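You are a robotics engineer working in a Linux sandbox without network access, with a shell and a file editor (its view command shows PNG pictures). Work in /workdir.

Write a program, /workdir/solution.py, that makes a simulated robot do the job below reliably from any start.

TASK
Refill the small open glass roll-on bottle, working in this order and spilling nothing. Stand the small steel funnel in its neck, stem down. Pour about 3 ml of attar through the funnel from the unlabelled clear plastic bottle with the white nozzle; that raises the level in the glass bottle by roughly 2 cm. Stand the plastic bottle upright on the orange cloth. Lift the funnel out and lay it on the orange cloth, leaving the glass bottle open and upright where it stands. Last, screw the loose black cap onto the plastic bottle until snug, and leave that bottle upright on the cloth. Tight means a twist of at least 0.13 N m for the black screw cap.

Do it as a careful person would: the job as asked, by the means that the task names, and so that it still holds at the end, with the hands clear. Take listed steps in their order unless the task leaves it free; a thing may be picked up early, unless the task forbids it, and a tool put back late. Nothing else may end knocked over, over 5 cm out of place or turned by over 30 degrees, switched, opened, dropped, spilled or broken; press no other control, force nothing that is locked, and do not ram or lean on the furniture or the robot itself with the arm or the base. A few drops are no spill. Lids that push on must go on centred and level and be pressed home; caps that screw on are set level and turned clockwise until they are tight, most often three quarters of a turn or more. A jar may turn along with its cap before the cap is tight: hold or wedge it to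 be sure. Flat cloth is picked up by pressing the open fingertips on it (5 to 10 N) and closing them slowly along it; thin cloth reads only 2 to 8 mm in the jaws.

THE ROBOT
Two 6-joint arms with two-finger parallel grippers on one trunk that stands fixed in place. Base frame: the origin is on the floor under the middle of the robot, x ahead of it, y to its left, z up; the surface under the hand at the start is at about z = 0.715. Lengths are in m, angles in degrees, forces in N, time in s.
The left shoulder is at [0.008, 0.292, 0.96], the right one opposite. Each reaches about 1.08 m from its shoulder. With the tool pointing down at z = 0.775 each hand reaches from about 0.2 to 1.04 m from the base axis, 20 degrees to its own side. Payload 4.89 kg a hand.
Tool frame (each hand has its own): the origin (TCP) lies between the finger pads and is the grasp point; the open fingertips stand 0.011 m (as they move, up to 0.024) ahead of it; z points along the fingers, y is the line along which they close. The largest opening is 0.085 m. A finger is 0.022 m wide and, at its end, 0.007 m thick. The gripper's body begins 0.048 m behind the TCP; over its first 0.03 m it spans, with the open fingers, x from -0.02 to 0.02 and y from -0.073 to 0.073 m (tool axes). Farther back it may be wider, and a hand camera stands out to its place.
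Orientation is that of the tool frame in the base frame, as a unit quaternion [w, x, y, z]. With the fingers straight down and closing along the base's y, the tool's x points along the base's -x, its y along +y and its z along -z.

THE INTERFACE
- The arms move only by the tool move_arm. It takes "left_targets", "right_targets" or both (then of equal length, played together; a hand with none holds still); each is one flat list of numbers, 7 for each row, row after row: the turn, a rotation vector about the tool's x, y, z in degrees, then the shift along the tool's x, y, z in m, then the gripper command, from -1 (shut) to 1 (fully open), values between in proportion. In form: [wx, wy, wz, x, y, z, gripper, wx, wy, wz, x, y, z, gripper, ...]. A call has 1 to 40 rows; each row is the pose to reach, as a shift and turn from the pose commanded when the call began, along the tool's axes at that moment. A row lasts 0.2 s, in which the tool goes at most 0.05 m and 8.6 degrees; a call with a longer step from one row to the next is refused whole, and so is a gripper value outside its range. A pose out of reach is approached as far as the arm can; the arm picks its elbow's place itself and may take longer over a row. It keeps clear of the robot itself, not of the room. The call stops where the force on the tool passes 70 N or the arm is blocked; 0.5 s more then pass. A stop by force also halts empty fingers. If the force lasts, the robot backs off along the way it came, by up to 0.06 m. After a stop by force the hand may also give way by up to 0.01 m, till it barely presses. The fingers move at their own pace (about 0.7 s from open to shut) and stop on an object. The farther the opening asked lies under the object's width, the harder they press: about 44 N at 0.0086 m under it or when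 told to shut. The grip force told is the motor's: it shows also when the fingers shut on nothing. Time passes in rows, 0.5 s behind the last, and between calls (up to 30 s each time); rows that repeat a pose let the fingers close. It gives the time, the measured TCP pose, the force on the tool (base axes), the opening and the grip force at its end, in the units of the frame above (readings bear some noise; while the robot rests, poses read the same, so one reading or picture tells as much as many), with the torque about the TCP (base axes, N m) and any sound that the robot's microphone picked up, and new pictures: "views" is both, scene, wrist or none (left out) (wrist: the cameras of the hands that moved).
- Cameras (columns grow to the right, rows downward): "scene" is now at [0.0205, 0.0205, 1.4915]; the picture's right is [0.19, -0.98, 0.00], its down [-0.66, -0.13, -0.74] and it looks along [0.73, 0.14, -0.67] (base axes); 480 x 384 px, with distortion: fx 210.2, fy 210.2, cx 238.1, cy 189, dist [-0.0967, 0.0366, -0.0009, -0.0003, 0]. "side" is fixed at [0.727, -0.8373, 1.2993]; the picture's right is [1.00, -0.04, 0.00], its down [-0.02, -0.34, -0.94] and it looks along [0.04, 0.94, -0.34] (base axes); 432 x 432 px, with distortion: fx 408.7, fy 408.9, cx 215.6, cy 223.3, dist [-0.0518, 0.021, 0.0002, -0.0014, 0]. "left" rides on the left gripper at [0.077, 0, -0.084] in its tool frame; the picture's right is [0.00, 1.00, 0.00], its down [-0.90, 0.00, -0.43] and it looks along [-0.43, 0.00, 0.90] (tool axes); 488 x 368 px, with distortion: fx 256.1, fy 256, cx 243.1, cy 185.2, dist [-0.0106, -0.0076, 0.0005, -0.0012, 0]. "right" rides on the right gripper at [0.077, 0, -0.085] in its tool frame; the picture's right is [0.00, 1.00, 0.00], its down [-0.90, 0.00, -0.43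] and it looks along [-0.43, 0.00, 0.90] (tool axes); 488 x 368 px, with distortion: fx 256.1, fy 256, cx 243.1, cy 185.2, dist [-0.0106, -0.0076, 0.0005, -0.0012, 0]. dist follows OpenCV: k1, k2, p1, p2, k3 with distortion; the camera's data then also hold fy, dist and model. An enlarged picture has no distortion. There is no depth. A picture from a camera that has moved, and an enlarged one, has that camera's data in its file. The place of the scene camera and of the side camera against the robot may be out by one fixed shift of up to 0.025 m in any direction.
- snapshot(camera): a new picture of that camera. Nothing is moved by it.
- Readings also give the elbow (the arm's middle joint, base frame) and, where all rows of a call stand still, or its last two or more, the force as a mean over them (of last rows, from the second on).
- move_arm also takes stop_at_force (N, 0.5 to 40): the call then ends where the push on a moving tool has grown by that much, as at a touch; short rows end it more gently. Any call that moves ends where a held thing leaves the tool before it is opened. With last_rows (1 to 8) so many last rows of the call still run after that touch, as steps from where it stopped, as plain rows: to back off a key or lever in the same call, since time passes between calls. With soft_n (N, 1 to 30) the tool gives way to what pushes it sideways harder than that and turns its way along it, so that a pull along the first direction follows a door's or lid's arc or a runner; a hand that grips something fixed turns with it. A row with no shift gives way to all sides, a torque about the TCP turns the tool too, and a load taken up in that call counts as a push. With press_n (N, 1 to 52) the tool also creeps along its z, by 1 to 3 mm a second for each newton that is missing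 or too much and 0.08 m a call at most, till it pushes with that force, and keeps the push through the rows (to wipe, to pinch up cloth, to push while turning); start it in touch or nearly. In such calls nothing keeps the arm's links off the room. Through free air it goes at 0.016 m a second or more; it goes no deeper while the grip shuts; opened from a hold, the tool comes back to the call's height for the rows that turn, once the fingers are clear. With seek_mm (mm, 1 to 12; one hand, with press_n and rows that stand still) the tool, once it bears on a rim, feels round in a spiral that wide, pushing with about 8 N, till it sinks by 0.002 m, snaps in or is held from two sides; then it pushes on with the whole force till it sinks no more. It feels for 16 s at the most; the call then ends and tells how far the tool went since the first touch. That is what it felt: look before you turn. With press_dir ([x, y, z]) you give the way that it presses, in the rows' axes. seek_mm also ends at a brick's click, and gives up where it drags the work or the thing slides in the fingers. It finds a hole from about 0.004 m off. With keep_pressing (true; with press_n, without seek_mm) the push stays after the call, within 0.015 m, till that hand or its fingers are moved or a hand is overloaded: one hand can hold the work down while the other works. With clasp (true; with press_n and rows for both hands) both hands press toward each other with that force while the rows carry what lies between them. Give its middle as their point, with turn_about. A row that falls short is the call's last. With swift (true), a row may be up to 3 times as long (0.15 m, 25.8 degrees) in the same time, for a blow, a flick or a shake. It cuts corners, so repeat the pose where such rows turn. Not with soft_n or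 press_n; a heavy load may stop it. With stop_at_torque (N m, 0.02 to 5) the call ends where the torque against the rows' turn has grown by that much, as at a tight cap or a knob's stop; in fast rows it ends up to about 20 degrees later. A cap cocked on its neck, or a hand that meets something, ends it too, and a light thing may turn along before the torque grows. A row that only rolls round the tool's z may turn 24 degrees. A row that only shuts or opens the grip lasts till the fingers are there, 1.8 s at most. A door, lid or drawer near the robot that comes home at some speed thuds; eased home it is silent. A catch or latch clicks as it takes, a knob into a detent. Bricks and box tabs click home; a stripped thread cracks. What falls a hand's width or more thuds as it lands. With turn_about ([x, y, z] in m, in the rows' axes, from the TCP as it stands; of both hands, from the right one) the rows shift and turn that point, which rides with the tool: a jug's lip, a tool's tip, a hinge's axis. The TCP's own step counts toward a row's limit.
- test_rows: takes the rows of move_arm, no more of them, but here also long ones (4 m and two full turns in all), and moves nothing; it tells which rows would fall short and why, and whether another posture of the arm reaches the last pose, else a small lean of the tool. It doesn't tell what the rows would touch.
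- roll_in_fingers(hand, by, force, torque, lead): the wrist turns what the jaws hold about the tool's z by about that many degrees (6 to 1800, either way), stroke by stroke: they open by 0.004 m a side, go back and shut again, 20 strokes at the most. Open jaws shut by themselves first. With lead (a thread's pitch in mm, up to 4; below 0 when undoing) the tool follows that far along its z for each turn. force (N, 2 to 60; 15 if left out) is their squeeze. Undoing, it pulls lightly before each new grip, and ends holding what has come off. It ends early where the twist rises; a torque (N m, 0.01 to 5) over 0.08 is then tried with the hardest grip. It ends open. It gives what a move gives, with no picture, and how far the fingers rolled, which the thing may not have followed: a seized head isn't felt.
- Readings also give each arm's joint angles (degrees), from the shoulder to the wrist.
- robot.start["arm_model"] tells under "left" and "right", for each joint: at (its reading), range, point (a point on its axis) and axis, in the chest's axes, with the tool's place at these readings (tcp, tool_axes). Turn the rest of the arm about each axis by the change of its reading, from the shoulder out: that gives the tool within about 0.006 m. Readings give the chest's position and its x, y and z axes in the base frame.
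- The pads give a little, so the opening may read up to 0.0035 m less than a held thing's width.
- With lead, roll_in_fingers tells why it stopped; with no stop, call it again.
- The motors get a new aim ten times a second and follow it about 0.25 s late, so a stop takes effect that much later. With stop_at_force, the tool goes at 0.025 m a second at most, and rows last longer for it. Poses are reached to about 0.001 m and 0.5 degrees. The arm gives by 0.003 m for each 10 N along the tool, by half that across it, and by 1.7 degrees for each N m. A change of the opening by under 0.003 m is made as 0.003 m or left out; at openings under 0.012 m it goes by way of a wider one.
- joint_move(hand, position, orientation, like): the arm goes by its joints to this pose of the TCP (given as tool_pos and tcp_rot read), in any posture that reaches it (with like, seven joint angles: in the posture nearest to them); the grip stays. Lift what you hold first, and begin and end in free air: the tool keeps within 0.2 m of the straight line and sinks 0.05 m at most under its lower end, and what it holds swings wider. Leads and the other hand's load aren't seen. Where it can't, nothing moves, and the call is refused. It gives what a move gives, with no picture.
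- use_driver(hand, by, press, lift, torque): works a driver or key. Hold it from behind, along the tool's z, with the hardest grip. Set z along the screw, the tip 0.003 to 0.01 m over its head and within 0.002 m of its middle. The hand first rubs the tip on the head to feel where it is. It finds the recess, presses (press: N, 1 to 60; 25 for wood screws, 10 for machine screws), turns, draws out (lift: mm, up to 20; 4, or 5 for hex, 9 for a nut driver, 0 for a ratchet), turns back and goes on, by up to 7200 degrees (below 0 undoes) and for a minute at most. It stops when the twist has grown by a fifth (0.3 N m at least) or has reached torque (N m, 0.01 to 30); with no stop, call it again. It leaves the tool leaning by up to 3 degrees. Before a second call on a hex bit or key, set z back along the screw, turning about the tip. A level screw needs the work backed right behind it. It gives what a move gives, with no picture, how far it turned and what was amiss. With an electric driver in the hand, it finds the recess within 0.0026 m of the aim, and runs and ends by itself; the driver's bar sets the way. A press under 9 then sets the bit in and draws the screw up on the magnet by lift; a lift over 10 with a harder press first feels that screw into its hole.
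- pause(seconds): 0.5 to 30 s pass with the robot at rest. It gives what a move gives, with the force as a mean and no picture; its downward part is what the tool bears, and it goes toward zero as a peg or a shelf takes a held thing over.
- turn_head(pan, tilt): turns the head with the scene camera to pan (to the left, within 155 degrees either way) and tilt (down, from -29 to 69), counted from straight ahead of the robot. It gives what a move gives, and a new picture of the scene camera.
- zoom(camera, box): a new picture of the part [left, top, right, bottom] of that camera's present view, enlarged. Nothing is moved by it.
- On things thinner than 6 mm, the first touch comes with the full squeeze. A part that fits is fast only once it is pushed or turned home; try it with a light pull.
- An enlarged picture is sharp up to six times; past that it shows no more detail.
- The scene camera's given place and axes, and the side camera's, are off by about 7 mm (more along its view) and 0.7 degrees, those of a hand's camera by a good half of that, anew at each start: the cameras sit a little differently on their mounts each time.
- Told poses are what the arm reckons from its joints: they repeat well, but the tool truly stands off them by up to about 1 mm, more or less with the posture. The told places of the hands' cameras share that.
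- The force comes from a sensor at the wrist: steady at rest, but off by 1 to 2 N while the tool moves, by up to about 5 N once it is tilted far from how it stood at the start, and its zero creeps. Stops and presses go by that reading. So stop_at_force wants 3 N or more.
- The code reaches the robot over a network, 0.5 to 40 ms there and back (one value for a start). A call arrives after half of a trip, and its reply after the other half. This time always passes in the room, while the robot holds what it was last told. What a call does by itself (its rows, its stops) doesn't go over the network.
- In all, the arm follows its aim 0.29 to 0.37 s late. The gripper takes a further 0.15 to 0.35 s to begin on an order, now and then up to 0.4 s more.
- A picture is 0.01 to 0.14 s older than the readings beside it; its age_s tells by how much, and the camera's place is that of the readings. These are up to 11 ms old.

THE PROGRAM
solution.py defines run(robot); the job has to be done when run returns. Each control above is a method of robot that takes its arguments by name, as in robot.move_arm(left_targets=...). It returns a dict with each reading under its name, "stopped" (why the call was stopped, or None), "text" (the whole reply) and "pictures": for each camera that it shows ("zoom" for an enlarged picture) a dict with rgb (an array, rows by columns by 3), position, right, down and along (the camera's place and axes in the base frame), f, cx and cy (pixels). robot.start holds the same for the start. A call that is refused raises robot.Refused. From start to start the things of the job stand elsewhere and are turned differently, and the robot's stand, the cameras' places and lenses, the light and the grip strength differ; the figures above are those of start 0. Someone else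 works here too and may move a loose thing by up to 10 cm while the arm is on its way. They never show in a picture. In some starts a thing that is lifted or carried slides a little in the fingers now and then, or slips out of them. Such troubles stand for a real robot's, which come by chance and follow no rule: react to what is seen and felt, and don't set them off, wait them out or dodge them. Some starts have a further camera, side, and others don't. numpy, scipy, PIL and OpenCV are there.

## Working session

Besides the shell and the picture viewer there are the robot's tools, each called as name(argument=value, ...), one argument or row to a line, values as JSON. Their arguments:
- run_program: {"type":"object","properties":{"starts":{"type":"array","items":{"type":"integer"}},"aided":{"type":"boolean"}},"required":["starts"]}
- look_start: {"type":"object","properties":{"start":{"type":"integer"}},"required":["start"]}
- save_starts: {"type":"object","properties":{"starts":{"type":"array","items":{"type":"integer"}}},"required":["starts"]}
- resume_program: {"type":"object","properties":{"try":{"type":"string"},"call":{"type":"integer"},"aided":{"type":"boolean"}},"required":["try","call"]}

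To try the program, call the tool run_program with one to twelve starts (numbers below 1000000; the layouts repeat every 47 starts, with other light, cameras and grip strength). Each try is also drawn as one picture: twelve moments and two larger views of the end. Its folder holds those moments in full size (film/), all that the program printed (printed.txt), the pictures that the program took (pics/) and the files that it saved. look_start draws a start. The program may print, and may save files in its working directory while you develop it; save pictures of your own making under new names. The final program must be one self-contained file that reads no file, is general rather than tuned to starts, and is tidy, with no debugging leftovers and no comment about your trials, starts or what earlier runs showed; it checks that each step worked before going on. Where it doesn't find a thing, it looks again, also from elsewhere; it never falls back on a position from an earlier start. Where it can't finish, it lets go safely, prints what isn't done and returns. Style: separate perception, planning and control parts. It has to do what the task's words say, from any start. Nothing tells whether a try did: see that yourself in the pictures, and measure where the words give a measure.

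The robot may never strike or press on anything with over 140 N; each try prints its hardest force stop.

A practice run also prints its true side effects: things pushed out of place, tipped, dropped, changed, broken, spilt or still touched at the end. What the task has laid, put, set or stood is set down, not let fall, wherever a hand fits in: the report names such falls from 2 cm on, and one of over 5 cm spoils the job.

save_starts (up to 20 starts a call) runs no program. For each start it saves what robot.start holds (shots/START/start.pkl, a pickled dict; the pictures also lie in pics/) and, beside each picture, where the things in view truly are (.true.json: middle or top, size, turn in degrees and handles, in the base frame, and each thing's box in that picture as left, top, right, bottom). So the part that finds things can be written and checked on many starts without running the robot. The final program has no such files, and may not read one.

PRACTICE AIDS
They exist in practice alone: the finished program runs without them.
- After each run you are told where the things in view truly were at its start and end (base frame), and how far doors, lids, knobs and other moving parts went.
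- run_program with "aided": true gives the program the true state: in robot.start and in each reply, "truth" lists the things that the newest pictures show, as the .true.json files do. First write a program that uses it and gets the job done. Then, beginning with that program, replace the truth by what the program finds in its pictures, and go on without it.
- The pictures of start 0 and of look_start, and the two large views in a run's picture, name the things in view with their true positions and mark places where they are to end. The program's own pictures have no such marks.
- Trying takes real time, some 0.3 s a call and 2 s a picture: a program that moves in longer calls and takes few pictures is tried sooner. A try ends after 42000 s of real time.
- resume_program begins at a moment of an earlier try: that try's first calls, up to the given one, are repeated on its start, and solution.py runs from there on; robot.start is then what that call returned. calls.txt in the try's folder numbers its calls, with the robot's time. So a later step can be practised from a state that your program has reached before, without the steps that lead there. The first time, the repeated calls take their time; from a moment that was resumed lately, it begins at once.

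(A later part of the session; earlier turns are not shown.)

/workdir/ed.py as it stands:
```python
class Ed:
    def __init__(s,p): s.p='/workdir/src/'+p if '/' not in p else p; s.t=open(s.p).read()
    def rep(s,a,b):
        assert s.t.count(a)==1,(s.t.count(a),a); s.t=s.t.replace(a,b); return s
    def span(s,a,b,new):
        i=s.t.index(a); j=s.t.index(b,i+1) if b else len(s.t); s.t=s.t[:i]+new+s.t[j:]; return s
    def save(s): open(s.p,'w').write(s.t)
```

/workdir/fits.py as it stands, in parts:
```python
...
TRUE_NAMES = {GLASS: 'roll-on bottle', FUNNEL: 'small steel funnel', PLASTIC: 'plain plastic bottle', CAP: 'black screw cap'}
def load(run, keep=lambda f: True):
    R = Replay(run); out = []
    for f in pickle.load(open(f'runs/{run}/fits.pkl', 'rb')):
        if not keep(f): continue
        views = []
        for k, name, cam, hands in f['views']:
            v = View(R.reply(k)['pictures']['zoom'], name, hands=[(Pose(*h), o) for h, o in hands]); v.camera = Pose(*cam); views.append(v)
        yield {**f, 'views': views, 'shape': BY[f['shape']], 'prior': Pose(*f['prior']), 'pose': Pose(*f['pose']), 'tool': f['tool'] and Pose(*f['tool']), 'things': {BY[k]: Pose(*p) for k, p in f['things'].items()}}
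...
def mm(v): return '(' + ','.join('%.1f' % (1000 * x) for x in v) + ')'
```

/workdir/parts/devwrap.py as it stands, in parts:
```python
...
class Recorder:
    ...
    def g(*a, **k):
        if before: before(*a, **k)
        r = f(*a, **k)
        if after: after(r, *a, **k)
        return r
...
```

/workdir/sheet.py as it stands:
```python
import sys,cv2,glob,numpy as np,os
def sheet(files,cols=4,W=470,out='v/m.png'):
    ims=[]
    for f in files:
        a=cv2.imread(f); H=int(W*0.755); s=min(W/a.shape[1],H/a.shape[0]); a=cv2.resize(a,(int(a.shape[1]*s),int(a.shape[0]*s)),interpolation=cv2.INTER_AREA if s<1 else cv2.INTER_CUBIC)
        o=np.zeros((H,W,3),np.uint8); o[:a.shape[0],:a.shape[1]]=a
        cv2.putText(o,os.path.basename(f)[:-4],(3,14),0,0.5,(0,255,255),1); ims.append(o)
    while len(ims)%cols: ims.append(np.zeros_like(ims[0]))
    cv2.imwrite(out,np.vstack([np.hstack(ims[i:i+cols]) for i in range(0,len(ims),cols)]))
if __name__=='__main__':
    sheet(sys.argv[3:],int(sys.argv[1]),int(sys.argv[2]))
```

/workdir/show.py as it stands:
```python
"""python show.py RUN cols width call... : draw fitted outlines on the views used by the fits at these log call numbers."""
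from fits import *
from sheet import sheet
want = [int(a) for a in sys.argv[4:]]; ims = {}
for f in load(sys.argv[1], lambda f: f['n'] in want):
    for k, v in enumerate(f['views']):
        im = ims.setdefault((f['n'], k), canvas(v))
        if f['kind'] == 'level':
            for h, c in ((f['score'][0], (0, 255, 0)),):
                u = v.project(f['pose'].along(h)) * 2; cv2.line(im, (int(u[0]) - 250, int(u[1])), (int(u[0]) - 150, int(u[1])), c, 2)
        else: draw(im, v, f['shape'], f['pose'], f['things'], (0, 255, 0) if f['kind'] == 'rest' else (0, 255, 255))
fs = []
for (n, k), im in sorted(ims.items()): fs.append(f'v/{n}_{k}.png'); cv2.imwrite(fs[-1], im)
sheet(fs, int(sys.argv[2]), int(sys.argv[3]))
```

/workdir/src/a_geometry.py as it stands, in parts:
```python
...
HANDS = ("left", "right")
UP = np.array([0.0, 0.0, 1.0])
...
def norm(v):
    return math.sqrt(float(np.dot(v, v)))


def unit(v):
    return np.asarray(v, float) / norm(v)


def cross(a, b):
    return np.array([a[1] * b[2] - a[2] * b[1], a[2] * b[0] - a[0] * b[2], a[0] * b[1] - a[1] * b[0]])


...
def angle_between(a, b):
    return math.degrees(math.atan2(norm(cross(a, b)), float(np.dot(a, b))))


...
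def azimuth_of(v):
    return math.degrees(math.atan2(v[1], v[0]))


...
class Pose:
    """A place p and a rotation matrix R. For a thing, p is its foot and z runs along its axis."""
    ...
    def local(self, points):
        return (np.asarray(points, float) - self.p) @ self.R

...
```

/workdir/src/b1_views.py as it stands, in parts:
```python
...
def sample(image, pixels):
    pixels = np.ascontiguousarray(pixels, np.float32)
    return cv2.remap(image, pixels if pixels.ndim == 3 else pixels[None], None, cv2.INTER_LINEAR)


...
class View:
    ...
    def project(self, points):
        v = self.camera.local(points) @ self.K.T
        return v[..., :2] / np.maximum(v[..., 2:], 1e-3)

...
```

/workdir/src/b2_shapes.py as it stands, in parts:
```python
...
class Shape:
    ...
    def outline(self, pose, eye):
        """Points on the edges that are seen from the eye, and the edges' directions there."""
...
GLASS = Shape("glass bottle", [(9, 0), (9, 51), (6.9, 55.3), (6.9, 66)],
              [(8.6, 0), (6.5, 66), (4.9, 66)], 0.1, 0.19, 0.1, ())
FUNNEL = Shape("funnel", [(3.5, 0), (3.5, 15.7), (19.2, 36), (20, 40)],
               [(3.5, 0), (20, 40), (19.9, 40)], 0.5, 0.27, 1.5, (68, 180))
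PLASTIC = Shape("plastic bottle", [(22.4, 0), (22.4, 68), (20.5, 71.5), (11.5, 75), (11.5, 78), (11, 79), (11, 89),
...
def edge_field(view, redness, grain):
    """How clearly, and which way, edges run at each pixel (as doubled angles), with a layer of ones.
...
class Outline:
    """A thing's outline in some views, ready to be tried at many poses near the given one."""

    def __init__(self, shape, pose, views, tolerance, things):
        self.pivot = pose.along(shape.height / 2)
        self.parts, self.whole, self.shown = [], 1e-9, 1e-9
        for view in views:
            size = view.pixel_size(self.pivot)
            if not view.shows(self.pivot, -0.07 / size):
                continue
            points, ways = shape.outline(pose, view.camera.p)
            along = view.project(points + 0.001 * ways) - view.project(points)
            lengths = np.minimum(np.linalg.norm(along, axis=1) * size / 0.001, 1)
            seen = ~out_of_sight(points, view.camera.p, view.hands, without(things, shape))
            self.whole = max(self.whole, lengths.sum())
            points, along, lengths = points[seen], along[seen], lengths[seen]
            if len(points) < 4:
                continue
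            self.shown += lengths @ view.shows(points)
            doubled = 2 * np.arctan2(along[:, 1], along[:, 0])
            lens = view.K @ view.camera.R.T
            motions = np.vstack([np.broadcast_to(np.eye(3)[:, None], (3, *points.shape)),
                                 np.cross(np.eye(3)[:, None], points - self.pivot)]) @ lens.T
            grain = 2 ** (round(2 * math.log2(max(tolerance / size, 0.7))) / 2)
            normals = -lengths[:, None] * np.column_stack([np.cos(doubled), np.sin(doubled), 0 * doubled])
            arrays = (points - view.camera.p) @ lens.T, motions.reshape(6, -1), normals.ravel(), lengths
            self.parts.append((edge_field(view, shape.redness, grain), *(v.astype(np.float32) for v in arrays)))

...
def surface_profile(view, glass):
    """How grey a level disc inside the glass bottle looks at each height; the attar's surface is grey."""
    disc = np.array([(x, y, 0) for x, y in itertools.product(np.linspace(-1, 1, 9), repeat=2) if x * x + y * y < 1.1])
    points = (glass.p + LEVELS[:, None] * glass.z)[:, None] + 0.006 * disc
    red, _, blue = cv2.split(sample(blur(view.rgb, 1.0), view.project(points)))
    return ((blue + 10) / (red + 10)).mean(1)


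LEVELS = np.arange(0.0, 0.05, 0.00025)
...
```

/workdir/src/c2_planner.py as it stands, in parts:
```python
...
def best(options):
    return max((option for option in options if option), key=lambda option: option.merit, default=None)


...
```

```bash
cd /workdir && python show.py 022_start5 3 640 139 141 163; cat > inhand.py <<'E'
"""True centre of gripped things in the tool frame, where it changes."""
from fits import *
for run in sys.argv[1:]:
    start,calls=pickle.load(open(f'runs/{run}/rec.pkl','rb')); last={}; print(run)
    for n,(name,kw,r) in enumerate(calls,1):
        if not isinstance(r,dict) or 'left_tcp_rot' not in r: continue
        for h in HANDS:
            w,*xyz=r[h+'_tcp_rot']; T=Pose(r[h+'_tool_pos'],Rotation.from_quat([*xyz,w]).as_matrix())
            if r[h+'_grip_force']<5: last.pop(h,0); continue
            for t in r.get('truth',[]):
                if t['name'] in TRUE_NAMES.values() and norm(T.local(t['centre']))<.04:
                    c=T.local(t['centre']); o=last.get(h)
                    if o is None or o[0]!=t['name'] or norm(o[1]-c)>.0017: print(' ',n,name,h,t['name'][:12],mm(c),'tilt',t['tilt'],'open',r[h+'_opening'],r[h+'_grip_force']); last[h]=(t['name'],c)
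E
python inhand.py 022_start1 022_start2 022_start3 022_start4 022_start5
```

```text
022_start1
  39 move_arm right small steel  (11.5,-1.7,27.3) tilt 1 open 0.0393 18.5
  66 move_arm left plain plasti (-10.5,-0.5,9.3) tilt 0 open 0.0446 22.1
022_start2
  39 move_arm right small steel  (11.7,-0.6,28.5) tilt 2 open 0.04 18.5
  54 move_arm right small steel  (12.6,-0.1,26.7) tilt 2 open 0.0396 17.5
  119 move_arm left plain plasti (-1.0,0.2,9.8) tilt 0 open 0.0444 18.1
022_start3
  39 move_arm right small steel  (11.8,-0.7,27.3) tilt 0 open 0.04 38.1
  66 move_arm left plain plasti (-9.6,-1.4,7.9) tilt 0 open 0.0441 37.0
  73 move_arm left plain plasti (-11.6,-1.2,8.7) tilt 60 open 0.0441 36.7
  123 move_arm left plain plasti (-10.1,-1.7,7.6) tilt 0 open 0.0441 36.4
  141 move_arm right small steel  (8.6,-1.6,29.2) tilt 2 open 0.0412 39.2
  144 move_arm right small steel  (7.2,1.0,29.2) tilt 68 open 0.0412 38.6
  161 move_arm right black screw  (2.6,-1.6,15.7) tilt 0 open 0.0261 39.1
  164 move_arm right black screw  (3.1,0.1,15.5) tilt 1 open 0.0261 38.9
  172 move_arm left plain plasti (-10.5,-1.3,11.8) tilt 0 open 0.0444 37.4
  184 move_arm right black screw  (1.7,-0.4,12.7) tilt 0 open 0.0255 38.9
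  202 move_arm right black screw  (2.0,0.5,13.4) tilt 0 open 0.0261 38.6
  211 move_arm left black screw  (38.4,-1.1,9.6) tilt 0 open 0.0444 37.4
  211 move_arm right black screw  (2.5,-1.3,14.1) tilt 0 open 0.0261 38.6
  212 move_arm left plain plasti (-10.5,-1.2,12.1) tilt 0 open 0.0444 37.6
  215 move_arm left black screw  (38.4,-1.2,9.0) tilt 1 open 0.0444 37.9
  216 move_arm left plain plasti (-10.6,-1.1,12.1) tilt 0 open 0.0444 37.4
  218 move_arm left black screw  (38.5,-1.1,8.9) tilt 0 open 0.0444 37.5
  219 move_arm left plain plasti (-10.4,-1.3,11.8) tilt 0 open 0.0444 37.7
  219 move_arm left black screw  (38.5,-1.2,8.9) tilt 0 open 0.0444 37.7
  220 move_arm left plain plasti (-10.2,-1.0,11.3) tilt 0 open 0.0444 37.8
  220 move_arm left black screw  (38.7,-0.5,9.3) tilt 0 open 0.0444 37.8
  220 move_arm right black screw  (2.8,0.2,14.6) tilt 0 open 0.0255 38.7
  221 move_arm left plain plasti (-10.2,-0.9,11.5) tilt 0 open 0.0444 37.7
  221 move_arm left black screw  (38.7,-0.9,8.6) tilt 0 open 0.0444 37.7
  222 move_arm left plain plasti (-10.3,-0.7,11.4) tilt 0 open 0.0444 37.8
  222 move_arm left black screw  (38.6,-0.7,8.5) tilt 0 open 0.0444 37.8
  223 move_arm left plain plasti (-10.2,-0.7,11.4) tilt 0 open 0.0444 37.9
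  223 move_arm left black screw  (38.7,-0.7,8.5) tilt 0 open 0.0444 37.9
  224 move_arm left plain plasti (-10.2,-1.4,11.8) tilt 0 open 0.0444 37.2
  224 move_arm left black screw  (38.7,-0.5,8.4) tilt 0 open 0.0444 37.2
  225 move_arm left plain plasti (-10.2,-1.4,11.9) tilt 0 open 0.0444 37.9
  225 move_arm left black screw  (38.7,-0.4,8.5) tilt 0 open 0.0444 37.9
  226 move_arm left plain plasti (-10.2,-1.6,11.6) tilt 0 open 0.0444 37.4
  226 move_arm left black screw  (38.7,-0.1,9.0) tilt 0 open 0.0444 37.4
  227 move_arm left plain plasti (-10.2,-1.3,11.8) tilt 0 open 0.0444 37.5
  227 move_arm left black screw  (38.7,-1.2,8.9) tilt 0 open 0.0444 37.5
  228 move_arm left plain plasti (-10.2,-1.5,11.5) tilt 0 open 0.0444 37.7
  228 move_arm left black screw  (38.7,-0.9,9.5) tilt 0 open 0.0444 37.7
  228 move_arm right black screw  (2.3,-1.5,14.4) tilt 0 open 0.0255 39.8
  229 move_arm left plain plasti (-10.3,-1.4,11.7) tilt 0 open 0.0444 38.0
  229 move_arm left black screw  (38.6,-0.8,9.6) tilt 0 open 0.0444 38.0
  230 move_arm left plain plasti (-10.3,-1.2,12.2) tilt 0 open 0.0444 37.8
  230 move_arm left black screw  (38.6,-1.1,9.2) tilt 0 open 0.0444 37.8
  231 move_arm left plain plasti (-10.3,-1.5,11.5) tilt 0 open 0.0444 38.2
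  231 move_arm left black screw  (38.6,-1.0,9.3) tilt 0 open 0.0444 38.2
  232 move_arm left plain plasti (-10.3,-1.3,12.2) tilt 0 open 0.0444 37.3
  232 move_arm left black screw  (38.6,-0.5,8.8) tilt 1 open 0.0444 37.3
  233 move_arm left plain plasti (-10.5,-1.2,12.2) tilt 0 open 0.0444 38.1
  233 move_arm left black screw  (38.4,-0.4,8.7) tilt 0 open 0.0444 38.1
  234 move_arm left plain plasti (-10.2,-1.5,11.9) tilt 0 open 0.0444 37.8
  234 move_arm left black screw  (38.7,-1.6,9.0) tilt 1 open 0.0444 37.8
  235 move_arm left plain plasti (-10.2,-1.4,12.1) tilt 0 open 0.0444 37.7
  235 move_arm left black screw  (37.7,-1.4,9.1) tilt 1 open 0.0444 37.7
  236 move_arm left plain plasti (-10.4,-1.4,12.1) tilt 0 open 0.0444 37.7
  236 move_arm left black screw  (37.5,-1.2,9.2) tilt 0 open 0.0444 37.7
  237 move_arm left plain plasti (-10.4,-1.6,12.0) tilt 0 open 0.0444 37.5
  237 move_arm left black screw  (37.5,-1.4,9.1) tilt 0 open 0.0444 37.5
  238 move_arm left plain plasti (-10.3,-0.4,12.0) tilt 0 open 0.0444 38.0
  238 move_arm left black screw  (37.6,-0.4,9.1) tilt 0 open 0.0444 38.0
  238 move_arm right black screw  (3.1,0.4,15.7) tilt 0 open 0.0261 39.2
  239 move_arm left plain plasti (-10.3,-1.2,12.5) tilt 0 open 0.0444 37.4
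  239 move_arm left black screw  (37.6,-1.1,9.6) tilt 0 open 0.0444 37.4
  240 move_arm left plain plasti (-10.4,-1.4,12.3) tilt 0 open 0.0444 38.0
  240 move_arm left black screw  (37.5,-0.6,9.0) tilt 0 open 0.0444 38.0
  241 move_arm left plain plasti (-10.4,-1.1,12.4) tilt 0 open 0.0444 38.0
  241 move_arm left black screw  (37.5,-1.2,9.5) tilt 0 open 0.0444 38.0
  242 move_arm left plain plasti (-10.4,-1.1,12.3) tilt 0 open 0.0444 37.6
  242 move_arm left black screw  (37.5,-1.2,9.5) tilt 1 open 0.0444 37.6
  243 move_arm left plain plasti (-10.4,-1.4,11.6) tilt 0 open 0.0444 37.3
  243 move_arm left black screw  (37.5,-0.9,9.6) tilt 0 open 0.0444 37.3
  244 move_arm left plain plasti (-10.4,-1.0,12.3) tilt 0 open 0.0444 38.0
  244 move_arm left black screw  (37.5,-0.9,9.4) tilt 1 open 0.0444 38.0
  245 move_arm left plain plasti (-10.1,-1.1,11.3) tilt 0 open 0.0444 37.7
  245 move_arm left black screw  (37.8,-0.7,9.3) tilt 1 open 0.0444 37.7
  246 move_arm left plain plasti (-10.1,-0.8,12.0) tilt 0 open 0.0444 37.7
  246 move_arm left black screw  (37.8,-0.9,9.2) tilt 1 open 0.0444 37.7
  247 move_arm left plain plasti (-10.1,-0.8,11.8) tilt 1 open 0.0444 37.2
  247 move_arm left black screw  (37.8,-0.9,8.9) tilt 1 open 0.0444 37.2
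  248 move_arm left plain plasti (-10.1,-0.9,11.8) tilt 0 open 0.0444 37.6
  248 move_arm left black screw  (37.8,-1.0,8.9) tilt 1 open 0.0444 37.6
  249 move_arm left plain plasti (-10.1,-0.8,12.0) tilt 0 open 0.0444 37.7
  249 move_arm left black screw  (37.8,-1.0,9.1) tilt 1 open 0.0444 37.7
  250 move_arm left plain plasti (-10.1,-0.9,11.7) tilt 0 open 0.0444 37.4
  250 move_arm left black screw  (37.8,-1.0,8.9) tilt 1 open 0.0444 37.4
  251 move_arm left plain plasti (-10.4,-1.0,11.6) tilt 0 open 0.0444 37.3
  251 move_arm left black screw  (37.5,-1.1,8.7) tilt 1 open 0.0444 37.3
  252 move_arm left plain plasti (-10.4,-1.0,11.6) tilt 1 open 0.0444 38.1
  252 move_arm left black screw  (37.5,-1.1,8.7) tilt 1 open 0.0444 38.1
  253 move_arm left plain plasti (-10.4,-1.1,11.5) tilt 1 open 0.0444 37.4
  253 move_arm left black screw  (37.5,-0.7,9.5) tilt 1 open 0.0444 37.4
  253 move_arm right black screw  (2.5,-1.2,15.6) tilt 1 open 0.0261 38.8
  254 move_arm left plain plasti (-10.5,-1.1,11.4) tilt 1 open 0.0444 37.5
  254 move_arm left black screw  (37.4,-0.6,9.3) tilt 1 open 0.0444 37.5
  255 move_arm left plain plasti (-10.5,-1.1,11.4) tilt 1 open 0.0444 37.8
  255 move_arm left black screw  (37.4,-0.6,9.3) tilt 1 open 0.0444 37.8
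  256 move_arm left plain plasti (-10.2,-1.2,11.9) tilt 0 open 0.0444 37.6
  256 move_arm left black screw  (37.7,-1.1,9.1) tilt 0 open 0.0444 37.6
  257 move_arm left plain plasti (-10.2,-1.3,11.9) tilt 0 open 0.0444 37.6
  257 move_arm left black screw  (37.7,-1.1,9.0) tilt 0 open 0.0444 37.6
  258 move_arm left plain plasti (-10.4,-0.7,11.9) tilt 0 open 0.0444 38.0
  258 move_arm left black screw  (37.5,-0.7,9.2) tilt 1 open 0.0444 38.0
  258 move_arm right black screw  (2.5,-0.1,15.9) tilt 1 open 0.0261 38.8
  259 move_arm left plain plasti (-10.4,-1.0,12.2) tilt 0 open 0.0444 37.8
  259 move_arm left black screw  (37.5,-1.0,9.4) tilt 0 open 0.0444 37.8
  260 move_arm left plain plasti (-10.5,-1.2,12.2) tilt 0 open 0.0444 36.8
  260 move_arm left black screw  (37.4,-0.4,8.9) tilt 1 open 0.0444 36.8
  261 move_arm left plain plasti (-10.3,-1.5,11.9) tilt 0 open 0.0444 37.1
  261 move_arm left black screw  (37.6,-1.4,9.1) tilt 0 open 0.0444 37.1
  262 move_arm left plain plasti (-10.3,-1.6,11.8) tilt 0 open 0.0444 37.8
  262 move_arm left black screw  (37.6,-1.5,9.0) tilt 0 open 0.0444 37.8
  263 move_arm left plain plasti (-10.3,-1.6,11.9) tilt 0 open 0.0441 37.8
  263 move_arm left black screw  (37.6,-1.5,9.1) tilt 0 open 0.0441 37.8
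022_start4
  40 move_arm left small steel  (10.9,-0.1,27.9) tilt 0 open 0.0409 19.6
  109 move_arm left plain plasti (-0.5,-0.5,7.2) tilt 0 open 0.0443 14.8
  183 move_arm right small steel  (10.4,-1.1,29.2) tilt 3 open 0.0403 19.0
022_start5
  39 move_arm right small steel  (13.2,-0.7,27.1) tilt 0 open 0.0413 18.2
  42 move_arm right small steel  (14.0,-0.3,24.6) tilt 0 open 0.0403 15.8
  66 move_arm left plain plasti (0.7,0.0,6.8) tilt 0 open 0.0439 17.2
  137 move_arm right small steel  (12.1,-0.3,29.3) tilt 3 open 0.0393 17.8
```

View /workdir/v/m.png

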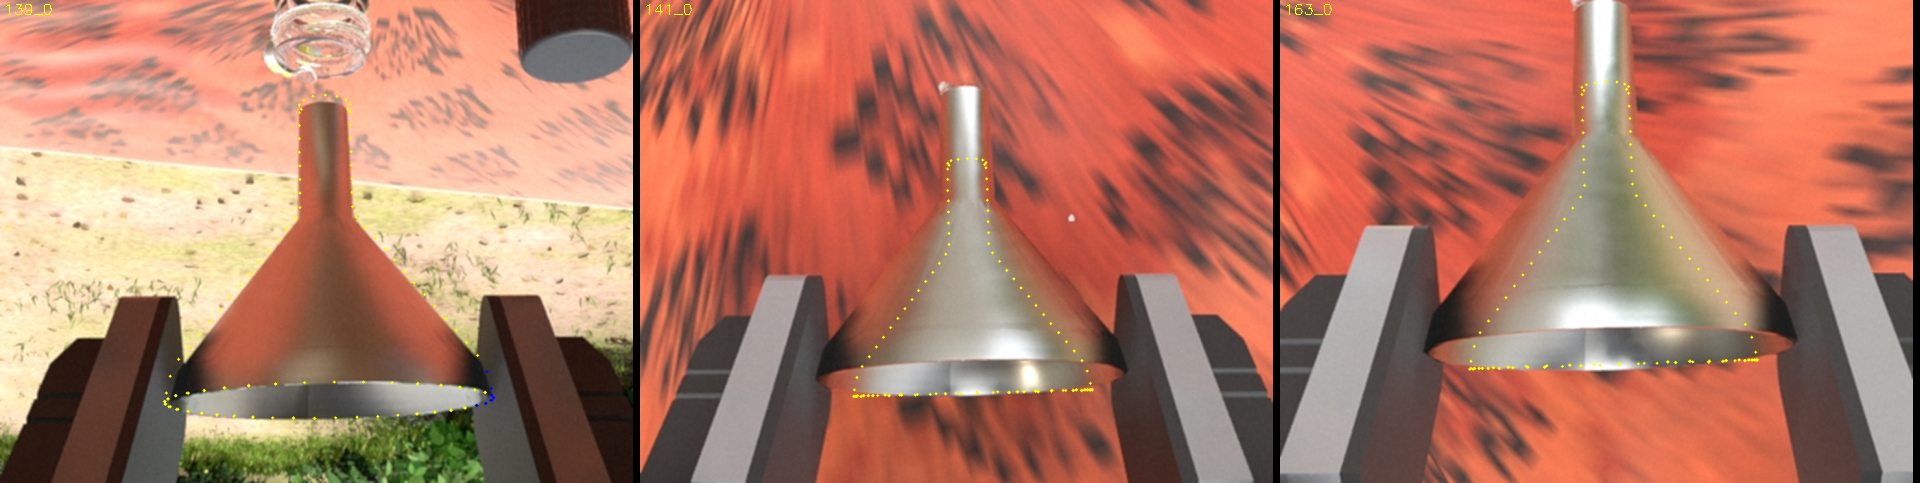

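```bash
cd /workdir && python - <<'E'
from ed import Ed
e=Ed('b2_shapes.py')
e.rep('''            along = view.project(points + 0.001 * ways) - view.project(points)
            lengths = np.minimum(np.linalg.norm(along, axis=1) * size / 0.001, 1)
''','''            pixels = view.project(points)
            along = view.project(points + 0.001 * ways) - pixels
            lengths = 1 / (1 + cdist(pixels, pixels, "sqeuclidean") * (size / 0.003) ** 2).__pow__(-3).sum(1)
''')
e.rep('''1 / (1 + cdist(pixels, pixels, "sqeuclidean") * (size / 0.003) ** 2).__pow__(-3).sum(1)''','''1 / np.maximum(1 - cdist(pixels, pixels) * size / 0.0035, 0).sum(1)''')
e.rep('[(3.5, 0), (20, 40), (19.9, 40)]','[(3.5, 0), (19.9, 40)]')
e.rep('''"""A thing's outline in some views, ready to be tried at many poses near the given one."""''','''"""A thing's outline in some views, ready to be tried at many poses near the given one.

    Each point counts for the length of edge that it has to itself in the picture.
    """''')
e.save()
E
sed -i 's/if norm(T.local/XX/; s/and norm(T.local(t\[.centre.\]))<.04:/and norm(T.local(t["centre"]))<.034:/' inhand.py
export OMP_NUM_THREADS=1 OPENBLAS_NUM_THREADS=1; python refit.py 022_start3 022_start4 > /tmp/a.txt 2>&1 & python refit.py 022_start5 022_start2 022_start1 > /tmp/b.txt 2>&1; wait; cat /tmp/a.txt /tmp/b.txt | grep -E "^0|funne|glass" | sed 's/  was.*//' | paste - - | column -t -s$'\t' | cut -c1-130
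```

```text
bash: column: command not found
```

```bash
cat /tmp/a.txt /tmp/b.txt | grep -E "^0|funne|glass|Err" | sed 's/  was.*//; s/funne/F/; s/glass/G/' | paste - - - 
```

```text
022_start3	  33 rest F r 0.54 (-0.9,-0.7,0.4) t0.1/0 	  35 rest F r 0.53 (-0.3,-0.2,0.3) t0.2/0 
  37 rest F r 0.51 (0.3,-0.3,0.3) t0.1/0 	  41 held F r 0.45 (0.8,-0.4,-0.3) t0.3/0 	  45 rest G lr 0.30 (-1.3,-0.8,0.6) t0.0/0 
  45 held F lr 0.49 (-0.7,-0.1,0.1) t0.5/1 	  48 rest G lr 0.29 (-1.3,-0.9,0.6) t0.0/0 	  48 held F lr 0.50 (-1.3,0.1,0.1) t0.3/1 
  53 rest F l 0.38 (0.0,-1.7,0.1) t1.9/2 	  54 rest G l 0.24 (-0.3,-1.4,0.2) t0.0/0 	  72 rest G r 0.27 (0.2,-1.5,0.1) t0.0/0 
  75 rest F lr 0.56 (-1.0,-1.3,-0.4) t2.2/2 	  135 rest F r 0.60 (0.3,-0.1,-0.3) t1.9/2 	  137 rest F r 0.55 (0.7,-0.3,-0.5) t2.0/2 
  139 rest F r 0.50 (0.9,0.1,-0.2) t2.4/2 	  143 held F r 0.51 (0.6,-0.8,0.4) t2.3/2 	  146 held F r 0.40 (0.1,0.3,-0.3) t68.2/68 
  151 rest F r 0.41 (0.9,-0.1,-0.6) t67.3/67 	022_start4	  34 rest F l 0.51 (-0.0,0.6,-0.3) t0.2/0 
  36 rest F l 0.46 (-0.0,0.6,-0.2) t0.2/0 	  38 rest F l 0.45 (-0.3,0.5,0.2) t0.1/0 	  42 held F l 0.45 (0.1,0.5,0.1) t0.1/0 
  47 rest G lr 0.35 (-1.5,0.8,0.2) t0.0/0 	  47 held F lr 0.47 (-1.0,-0.0,-1.0) t0.9/1 	  50 rest G lr 0.34 (-1.8,1.1,1.5) t0.0/0 
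  50 held F lr 0.45 (-1.9,0.9,-1.0) t0.3/0 	  70 rest G lr 0.32 (-1.0,-1.5,-0.3) t0.1/0 	  70 held F lr 0.44 (-1.3,1.2,-0.1) t2.0/2 
  73 rest G lr 0.34 (-1.1,-1.2,-0.5) t0.1/0 	  73 held F lr 0.38 (-1.2,0.5,0.5) t0.6/1 	  78 rest F r 0.45 (-1.3,-0.7,-1.3) t2.1/2 
  79 rest G r 0.36 (-1.3,-0.9,-0.7) t0.1/0 	  114 rest G r 0.30 (-1.3,0.3,0.1) t0.1/0 	  117 rest F lr 0.60 (-1.2,0.3,0.3) t1.8/2 
  177 rest F r 0.57 (-0.7,0.9,-0.0) t2.1/2 	  179 rest F r 0.50 (-0.5,0.8,0.1) t2.2/2 	  181 rest F r 0.41 (-0.4,1.1,0.3) t2.6/2 
  185 held F r 0.37 (-0.9,1.3,0.8) t3.4/3 	  188 held F r 0.40 (-2.0,0.6,-0.6) t62.9/63 	  209 held F r 0.36 (-2.0,0.0,-1.0) t64.1/64 
022_start5	  33 rest F r 0.50 (-1.1,1.0,1.0) t0.2/0 	  35 rest F r 0.49 (-1.2,0.6,1.2) t0.1/0 
  37 rest F r 0.42 (-1.6,-0.0,1.4) t0.3/0 	  41 held F r 0.37 (-1.7,0.4,1.1) t0.4/0 	  45 rest G lr 0.25 (-1.1,1.5,0.8) t0.0/0 
  45 held F lr 0.37 (-1.7,2.3,1.2) t0.5/0 	  48 rest G lr 0.26 (-0.8,1.4,0.6) t0.0/0 	  48 held F lr 0.37 (-1.1,1.5,1.3) t1.1/1 
  53 rest F l 0.41 (0.1,1.0,0.4) t2.6/3 	  54 rest G l 0.25 (-0.4,1.3,0.6) t0.0/0 	  72 rest G r 0.31 (-0.8,1.2,0.2) t0.0/0 
  75 rest F lr 0.53 (-1.6,-0.1,0.9) t2.0/3 	  131 rest F r 0.58 (-0.9,1.0,1.0) t2.7/3 	  133 rest F r 0.51 (-0.3,1.1,1.1) t2.6/3 
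  135 rest F r 0.43 (-0.7,1.2,1.6) t2.7/3 	  139 held F r 0.41 (-0.8,0.7,1.8) t2.8/3 	  141 held F r 0.35 (0.3,-0.1,1.0) t67.4/67 
  163 held F r 0.35 (-1.8,-0.6,0.1) t62.5/63 	  183 held F r 0.37 (-2.0,-0.2,-0.1) t62.4/63 	  203 held F r 0.37 (-1.8,-0.3,-1.5) t62.0/62 
022_start2	  33 rest F r 0.53 (-0.7,1.0,0.7) t0.1/0 	  35 rest F r 0.46 (-0.9,1.2,1.3) t0.1/0 
  37 rest F r 0.43 (-0.9,1.0,1.4) t0.2/0 	  41 held F r 0.37 (-1.4,1.1,1.5) t2.2/2 	  45 rest G lr 0.22 (0.7,1.4,-0.7) t0.0/0 
  45 held F lr 0.36 (1.3,2.2,1.0) t3.7/5 	  48 rest G lr 0.28 (0.8,1.3,-0.9) t0.1/0 	  48 held F lr 0.38 (1.1,1.2,1.8) t4.8/4 
  51 rest G lr 0.28 (1.1,1.6,-2.3) t0.1/0 	  51 held F lr 0.47 (0.4,1.5,1.5) t1.9/3 	  82 rest G lr 0.11 (-87.4,113.1,1.6) t0.0/0 
  98 rest G lr 0.32 (0.6,2.0,-0.2) t0.0/0 	  98 held F lr 0.47 (0.6,1.7,1.0) t1.6/1 	  101 rest G lr 0.34 (0.5,2.2,-0.4) t0.0/0 
  101 held F lr 0.42 (0.1,2.2,1.8) t1.0/1 	  106 rest F l 0.43 (0.8,1.8,-0.2) t2.0/2 	  107 rest G l 0.30 (0.5,2.2,-0.1) t0.1/0 
  125 rest G r 0.00 (3.5,40.2,21.9) t0.1/87 	022_start1	  33 rest F r 0.52 (-0.4,0.7,-0.4) t1.1/1 
  35 rest F r 0.49 (-0.5,0.7,0.2) t1.4/1 	  37 rest F r 0.46 (-0.2,0.6,0.5) t1.3/1 	  41 held F r 0.47 (-0.2,1.0,-0.1) t1.0/1 
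  45 rest G lr 0.31 (-1.0,0.4,-0.0) t0.0/0 	  45 held F lr 0.47 (-1.0,0.5,0.1) t0.3/0 	  48 rest G lr 0.32 (-1.1,0.4,0.1) t0.0/0 
  48 held F lr 0.46 (-1.3,0.2,1.0) t0.6/1 	  53 rest F l 0.40 (-0.8,0.3,-0.3) t2.1/2 	  54 rest G l 0.28 (-0.8,0.2,0.1) t0.0/0 
```

```bash
cd /workdir && cat > neck.py <<'E'
from fits import *
out=[]
for a in sys.argv[1:]:
    run,n=a.split(':'); fs=list(load(run,lambda f:f['n']==int(n))); g=fs[0]; h=fs[1]
    for v in h['views']:
        c=g['pose'].along(g['shape'].height); ray=unit(c-v.camera.p); u=unit(cross(ray,UP)); w=cross(ray,u); s=.00008*(1 if g['shape'] is GLASS else 2)
        P=c+(np.arange(-150,150)*s)[None,:,None]*u+(np.arange(-220,260)*s)[:,None,None]*w
        im=np.ascontiguousarray(sample(v.rgb,v.project(P))[...,::-1].clip(0,255).astype(np.uint8))
        for f,col in((g,(0,255,0)),(h,(0,255,255))):
            d=f['shape'].outline(f['pose'],v.camera.p)[0]-v.camera.p; q=v.camera.p+d*(((c-v.camera.p)@ray)/(d@ray))[:,None]-c
            for x,y in zip(q@u,q@w): cv2.circle(im,(int(round(x/s+150)),int(round(y/s+220))),1,col,-1)
        out.append(im); print(a,v.name,'az %.0f el %.0f d %.0f'%(azimuth_of(ray),angle_between(ray,UP)-90,1000*norm(c-v.camera.p)),f['truth'].get(TRUE_NAMES[f['shape']],{}).get('centre'),g['truth'].get(TRUE_NAMES[g['shape']],{}).get('centre'))
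cv2.imwrite('v/m.png',np.hstack(out))
E
python neck.py 022_start4:50 022_start2:51 022_start5:48; sed -n 1,60p runs/022_start4/log.txt | grep -v "lll" | sed -n 12,45p | cut -c1-150
```

```text
022_start4:50 left az -15 el 27 d 132 [0.842, -0.03, 0.935] [0.842, -0.031, 0.878]
022_start4:50 right az 105 el 16 d 201 [0.842, -0.03, 0.935] [0.842, -0.031, 0.878]
022_start2:51 left az -89 el 23 d 251 [0.852, 0.025, 0.932] [0.852, 0.024, 0.878]
022_start2:51 right az 15 el 26 d 135 [0.852, 0.025, 0.932] [0.852, 0.024, 0.878]
022_start5:48 left az -30 el 15 d 320 [0.839, 0.032, 0.934] [0.838, 0.032, 0.878]
022_start5:48 right az 15 el 16 d 122 [0.839, 0.032, 0.934] [0.838, 0.032, 0.878]
38 66s  rest funnel l 0.35 err(-4.1,1.4,0.7) t0.1/0
40 70s  closed 0.0409 19.6 [-2.3  1.8  0.9]
42 72s  held funnel l 0.38 err(-2.4,1.1,0.3) t0.2/0 chg (-1.1,0.3,1.3) 0.2
43 76s lookout r az94 p74 r180 m-16
47 89s  rest glass bottle lr 0.33 err(-1.3,0.5,-1.0) t0.5/0
47 89s  held funnel lr 0.39 err(-0.7,-0.3,-1.0) t1.2/1 chg (-0.3,-0.6,2.0) 1.4
50 92s  rest glass bottle lr 0.30 err(-1.6,1.1,-1.6) t1.0/0
50 92s  held funnel lr 0.39 err(-1.5,0.8,-1.0) t0.4/0 chg (0.4,0.8,-0.1) 0.1
52 97s stopped stopped in row 9 (left hand): the force on the tool changed by as much
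52 97s  feel True (830.3,-27.2,958.7) [-1.6  2.   1.3]
52 97s TROUBLE the funnel's stem met the glass bottle's rim
65 126s  rest cap rrr 0.00 err(-1.5,0.2,0.4) t0.1/0
65 126s  rest plastic bottle rrr 0.00 err(-1.2,0.9,1.1) t0.2/0
65 126s  rest glass bottle rrr 0.47 err(-0.4,2.1,-1.0) t0.2/0
65 126s  find cap (0,) 0.33 err(-43.0,-79.2,1.3) t1.9/0
65 126s  find plastic bottle (0,) 0.21 err(-71.8,-161.1,1.0) t2.5/0
65 126s  rest cap rrr 0.10 err(-82.9,-80.4,84.8) t3.7/0
65 126s  find cap (90,) 0.37 err(-38.2,-61.6,-0.4) t88.0/0
65 126s  rest glass bottle rrr 0.47 err(-1.1,2.1,-0.2) t1.5/0
65 126s  rest plastic bottle rrr 0.23 err(-71.9,-161.3,1.6) t2.8/0
65 126s  rest cap rrr 0.35 err(-38.2,-61.6,-0.5) t87.2/0
65 126s litter 32 (860.8,-106.4,851.5)(968.8,133.6,859.5)
65 126s STEP seat_funnel cpu 81
66 146s lookout r az94 p74 r180 m-16
70 159s  rest glass bottle lr 0.30 err(-1.0,-1.2,-0.6) t0.8/0
70 159s  held funnel lr 0.38 err(-1.3,1.0,-0.4) t2.3/2 chg (-0.6,-0.3,-0.6) 1.1
73 162s  rest glass bottle lr 0.28 err(-1.1,-1.1,-0.6) t0.3/0
73 162s  held funnel lr 0.32 err(-1.2,0.5,-0.1) t1.2/1 chg (0.3,-0.6,0.3) 0.7
75 170s  feel False (830.2,-28.7,942.6) [-1.4  1.7  1.1]
78 175s  rest funnel r 0.37 err(-0.6,-0.0,-1.3) t2.1/2
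79 175s  rest glass bottle r 0.30 err(-1.2,-1.0,-0.6) t0.1/0
79 175s STEP pour cpu 83
81 190s grasp plastic bottle lF az-14 p80 r180 m17
86 211s  rest plastic bottle l -0.02 err(-72.7,-158.1,1.2) t2.6/0
```

View /workdir/v/m.png

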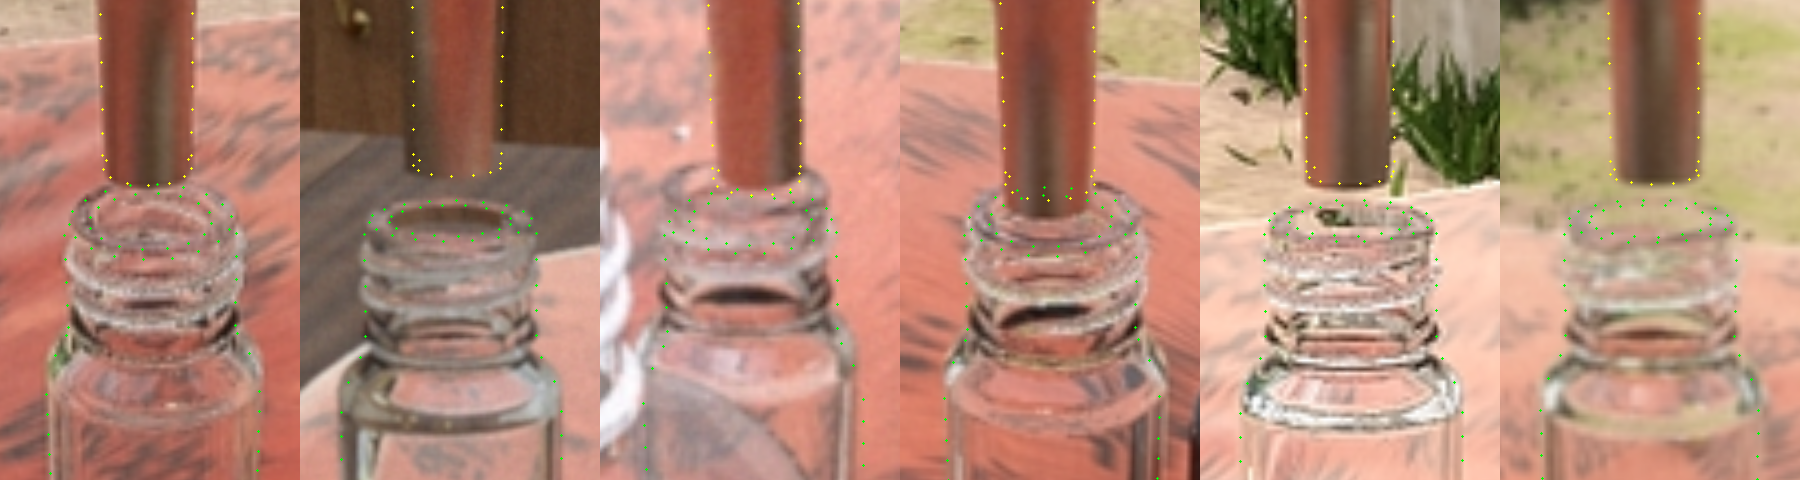

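```bash
cd /workdir
cat > lev.py <<'E'
from fits import *
rows=[]
def ring_profile(view,glass):
    a=np.linspace(0,2*math.pi,40,endpoint=False); best=[]
    f=edge_field(view,.5,1.4)
    for r in (.0072,):
        ring=np.column_stack([r*np.cos(a),r*np.sin(a),0*a]); way=np.column_stack([-np.sin(a),np.cos(a),0*a])
        P=(glass.p+LEVELS[:,None]*glass.z)[:,None]+ring; u=view.project(P); d=view.project(P+.001*way)-u
        L=np.linalg.norm(d,axis=2); t=2*np.arctan2(d[...,1],d[...,0]); s=sample(f,u)
        best.append((-(s[...,0]*np.cos(t)+s[...,1]*np.sin(t))*L).sum(1)/L.sum(1))
    return np.max(best,0)
for run in sys.argv[1:]:
    fs=list(load(run,lambda f:f['kind']=='level')); pick=[fs[k] for k in np.linspace(0,len(fs)-1,9).astype(int)] if len(fs)<28 else [fs[0]]+[fs[k] for k in np.linspace(len(fs)-16,len(fs)-1,8).astype(int)]
    row=[]
    for f in pick:
        v=f['views'][0]; g=f['pose']; u=unit(cross(UP,g.p-v.camera.p)); s=.00014; xs=np.arange(-.0105,.0105,s); hs=np.arange(.038,-.004,-s)
        im=np.ascontiguousarray(sample(v.rgb,v.project(g.p+xs[None,:,None]*u+hs[:,None,None]*UP))[...,::-1].clip(0,255).astype(np.uint8))
        pan=np.zeros((len(hs),60,3),np.uint8); y=((hs[0]-LEVELS)/s).astype(int)
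        pr=surface_profile(v,g); rp=ring_profile(v,g)
        cv2.polylines(pan,[np.column_stack([(pr-pr.min())*200,y]).astype(np.int32)],False,(255,200,0)); cv2.polylines(pan,[np.column_stack([5+rp*70,y]).astype(np.int32)],False,(0,255,255))
        k=int((hs[0]-f['score'][0])/s); cv2.line(im,(0,k),(14,k),(0,255,0)); cv2.putText(im,'%.1f'%(1000*f['score'][0]),(2,12),0,.45,(0,255,0)); row+= [im,pan]
    rows.append(np.hstack(row))
cv2.imwrite('v/m.png',np.vstack(rows))
E
python lev.py 022_start3 022_start4 022_start5 018_start7
```

```text
(no output)
```

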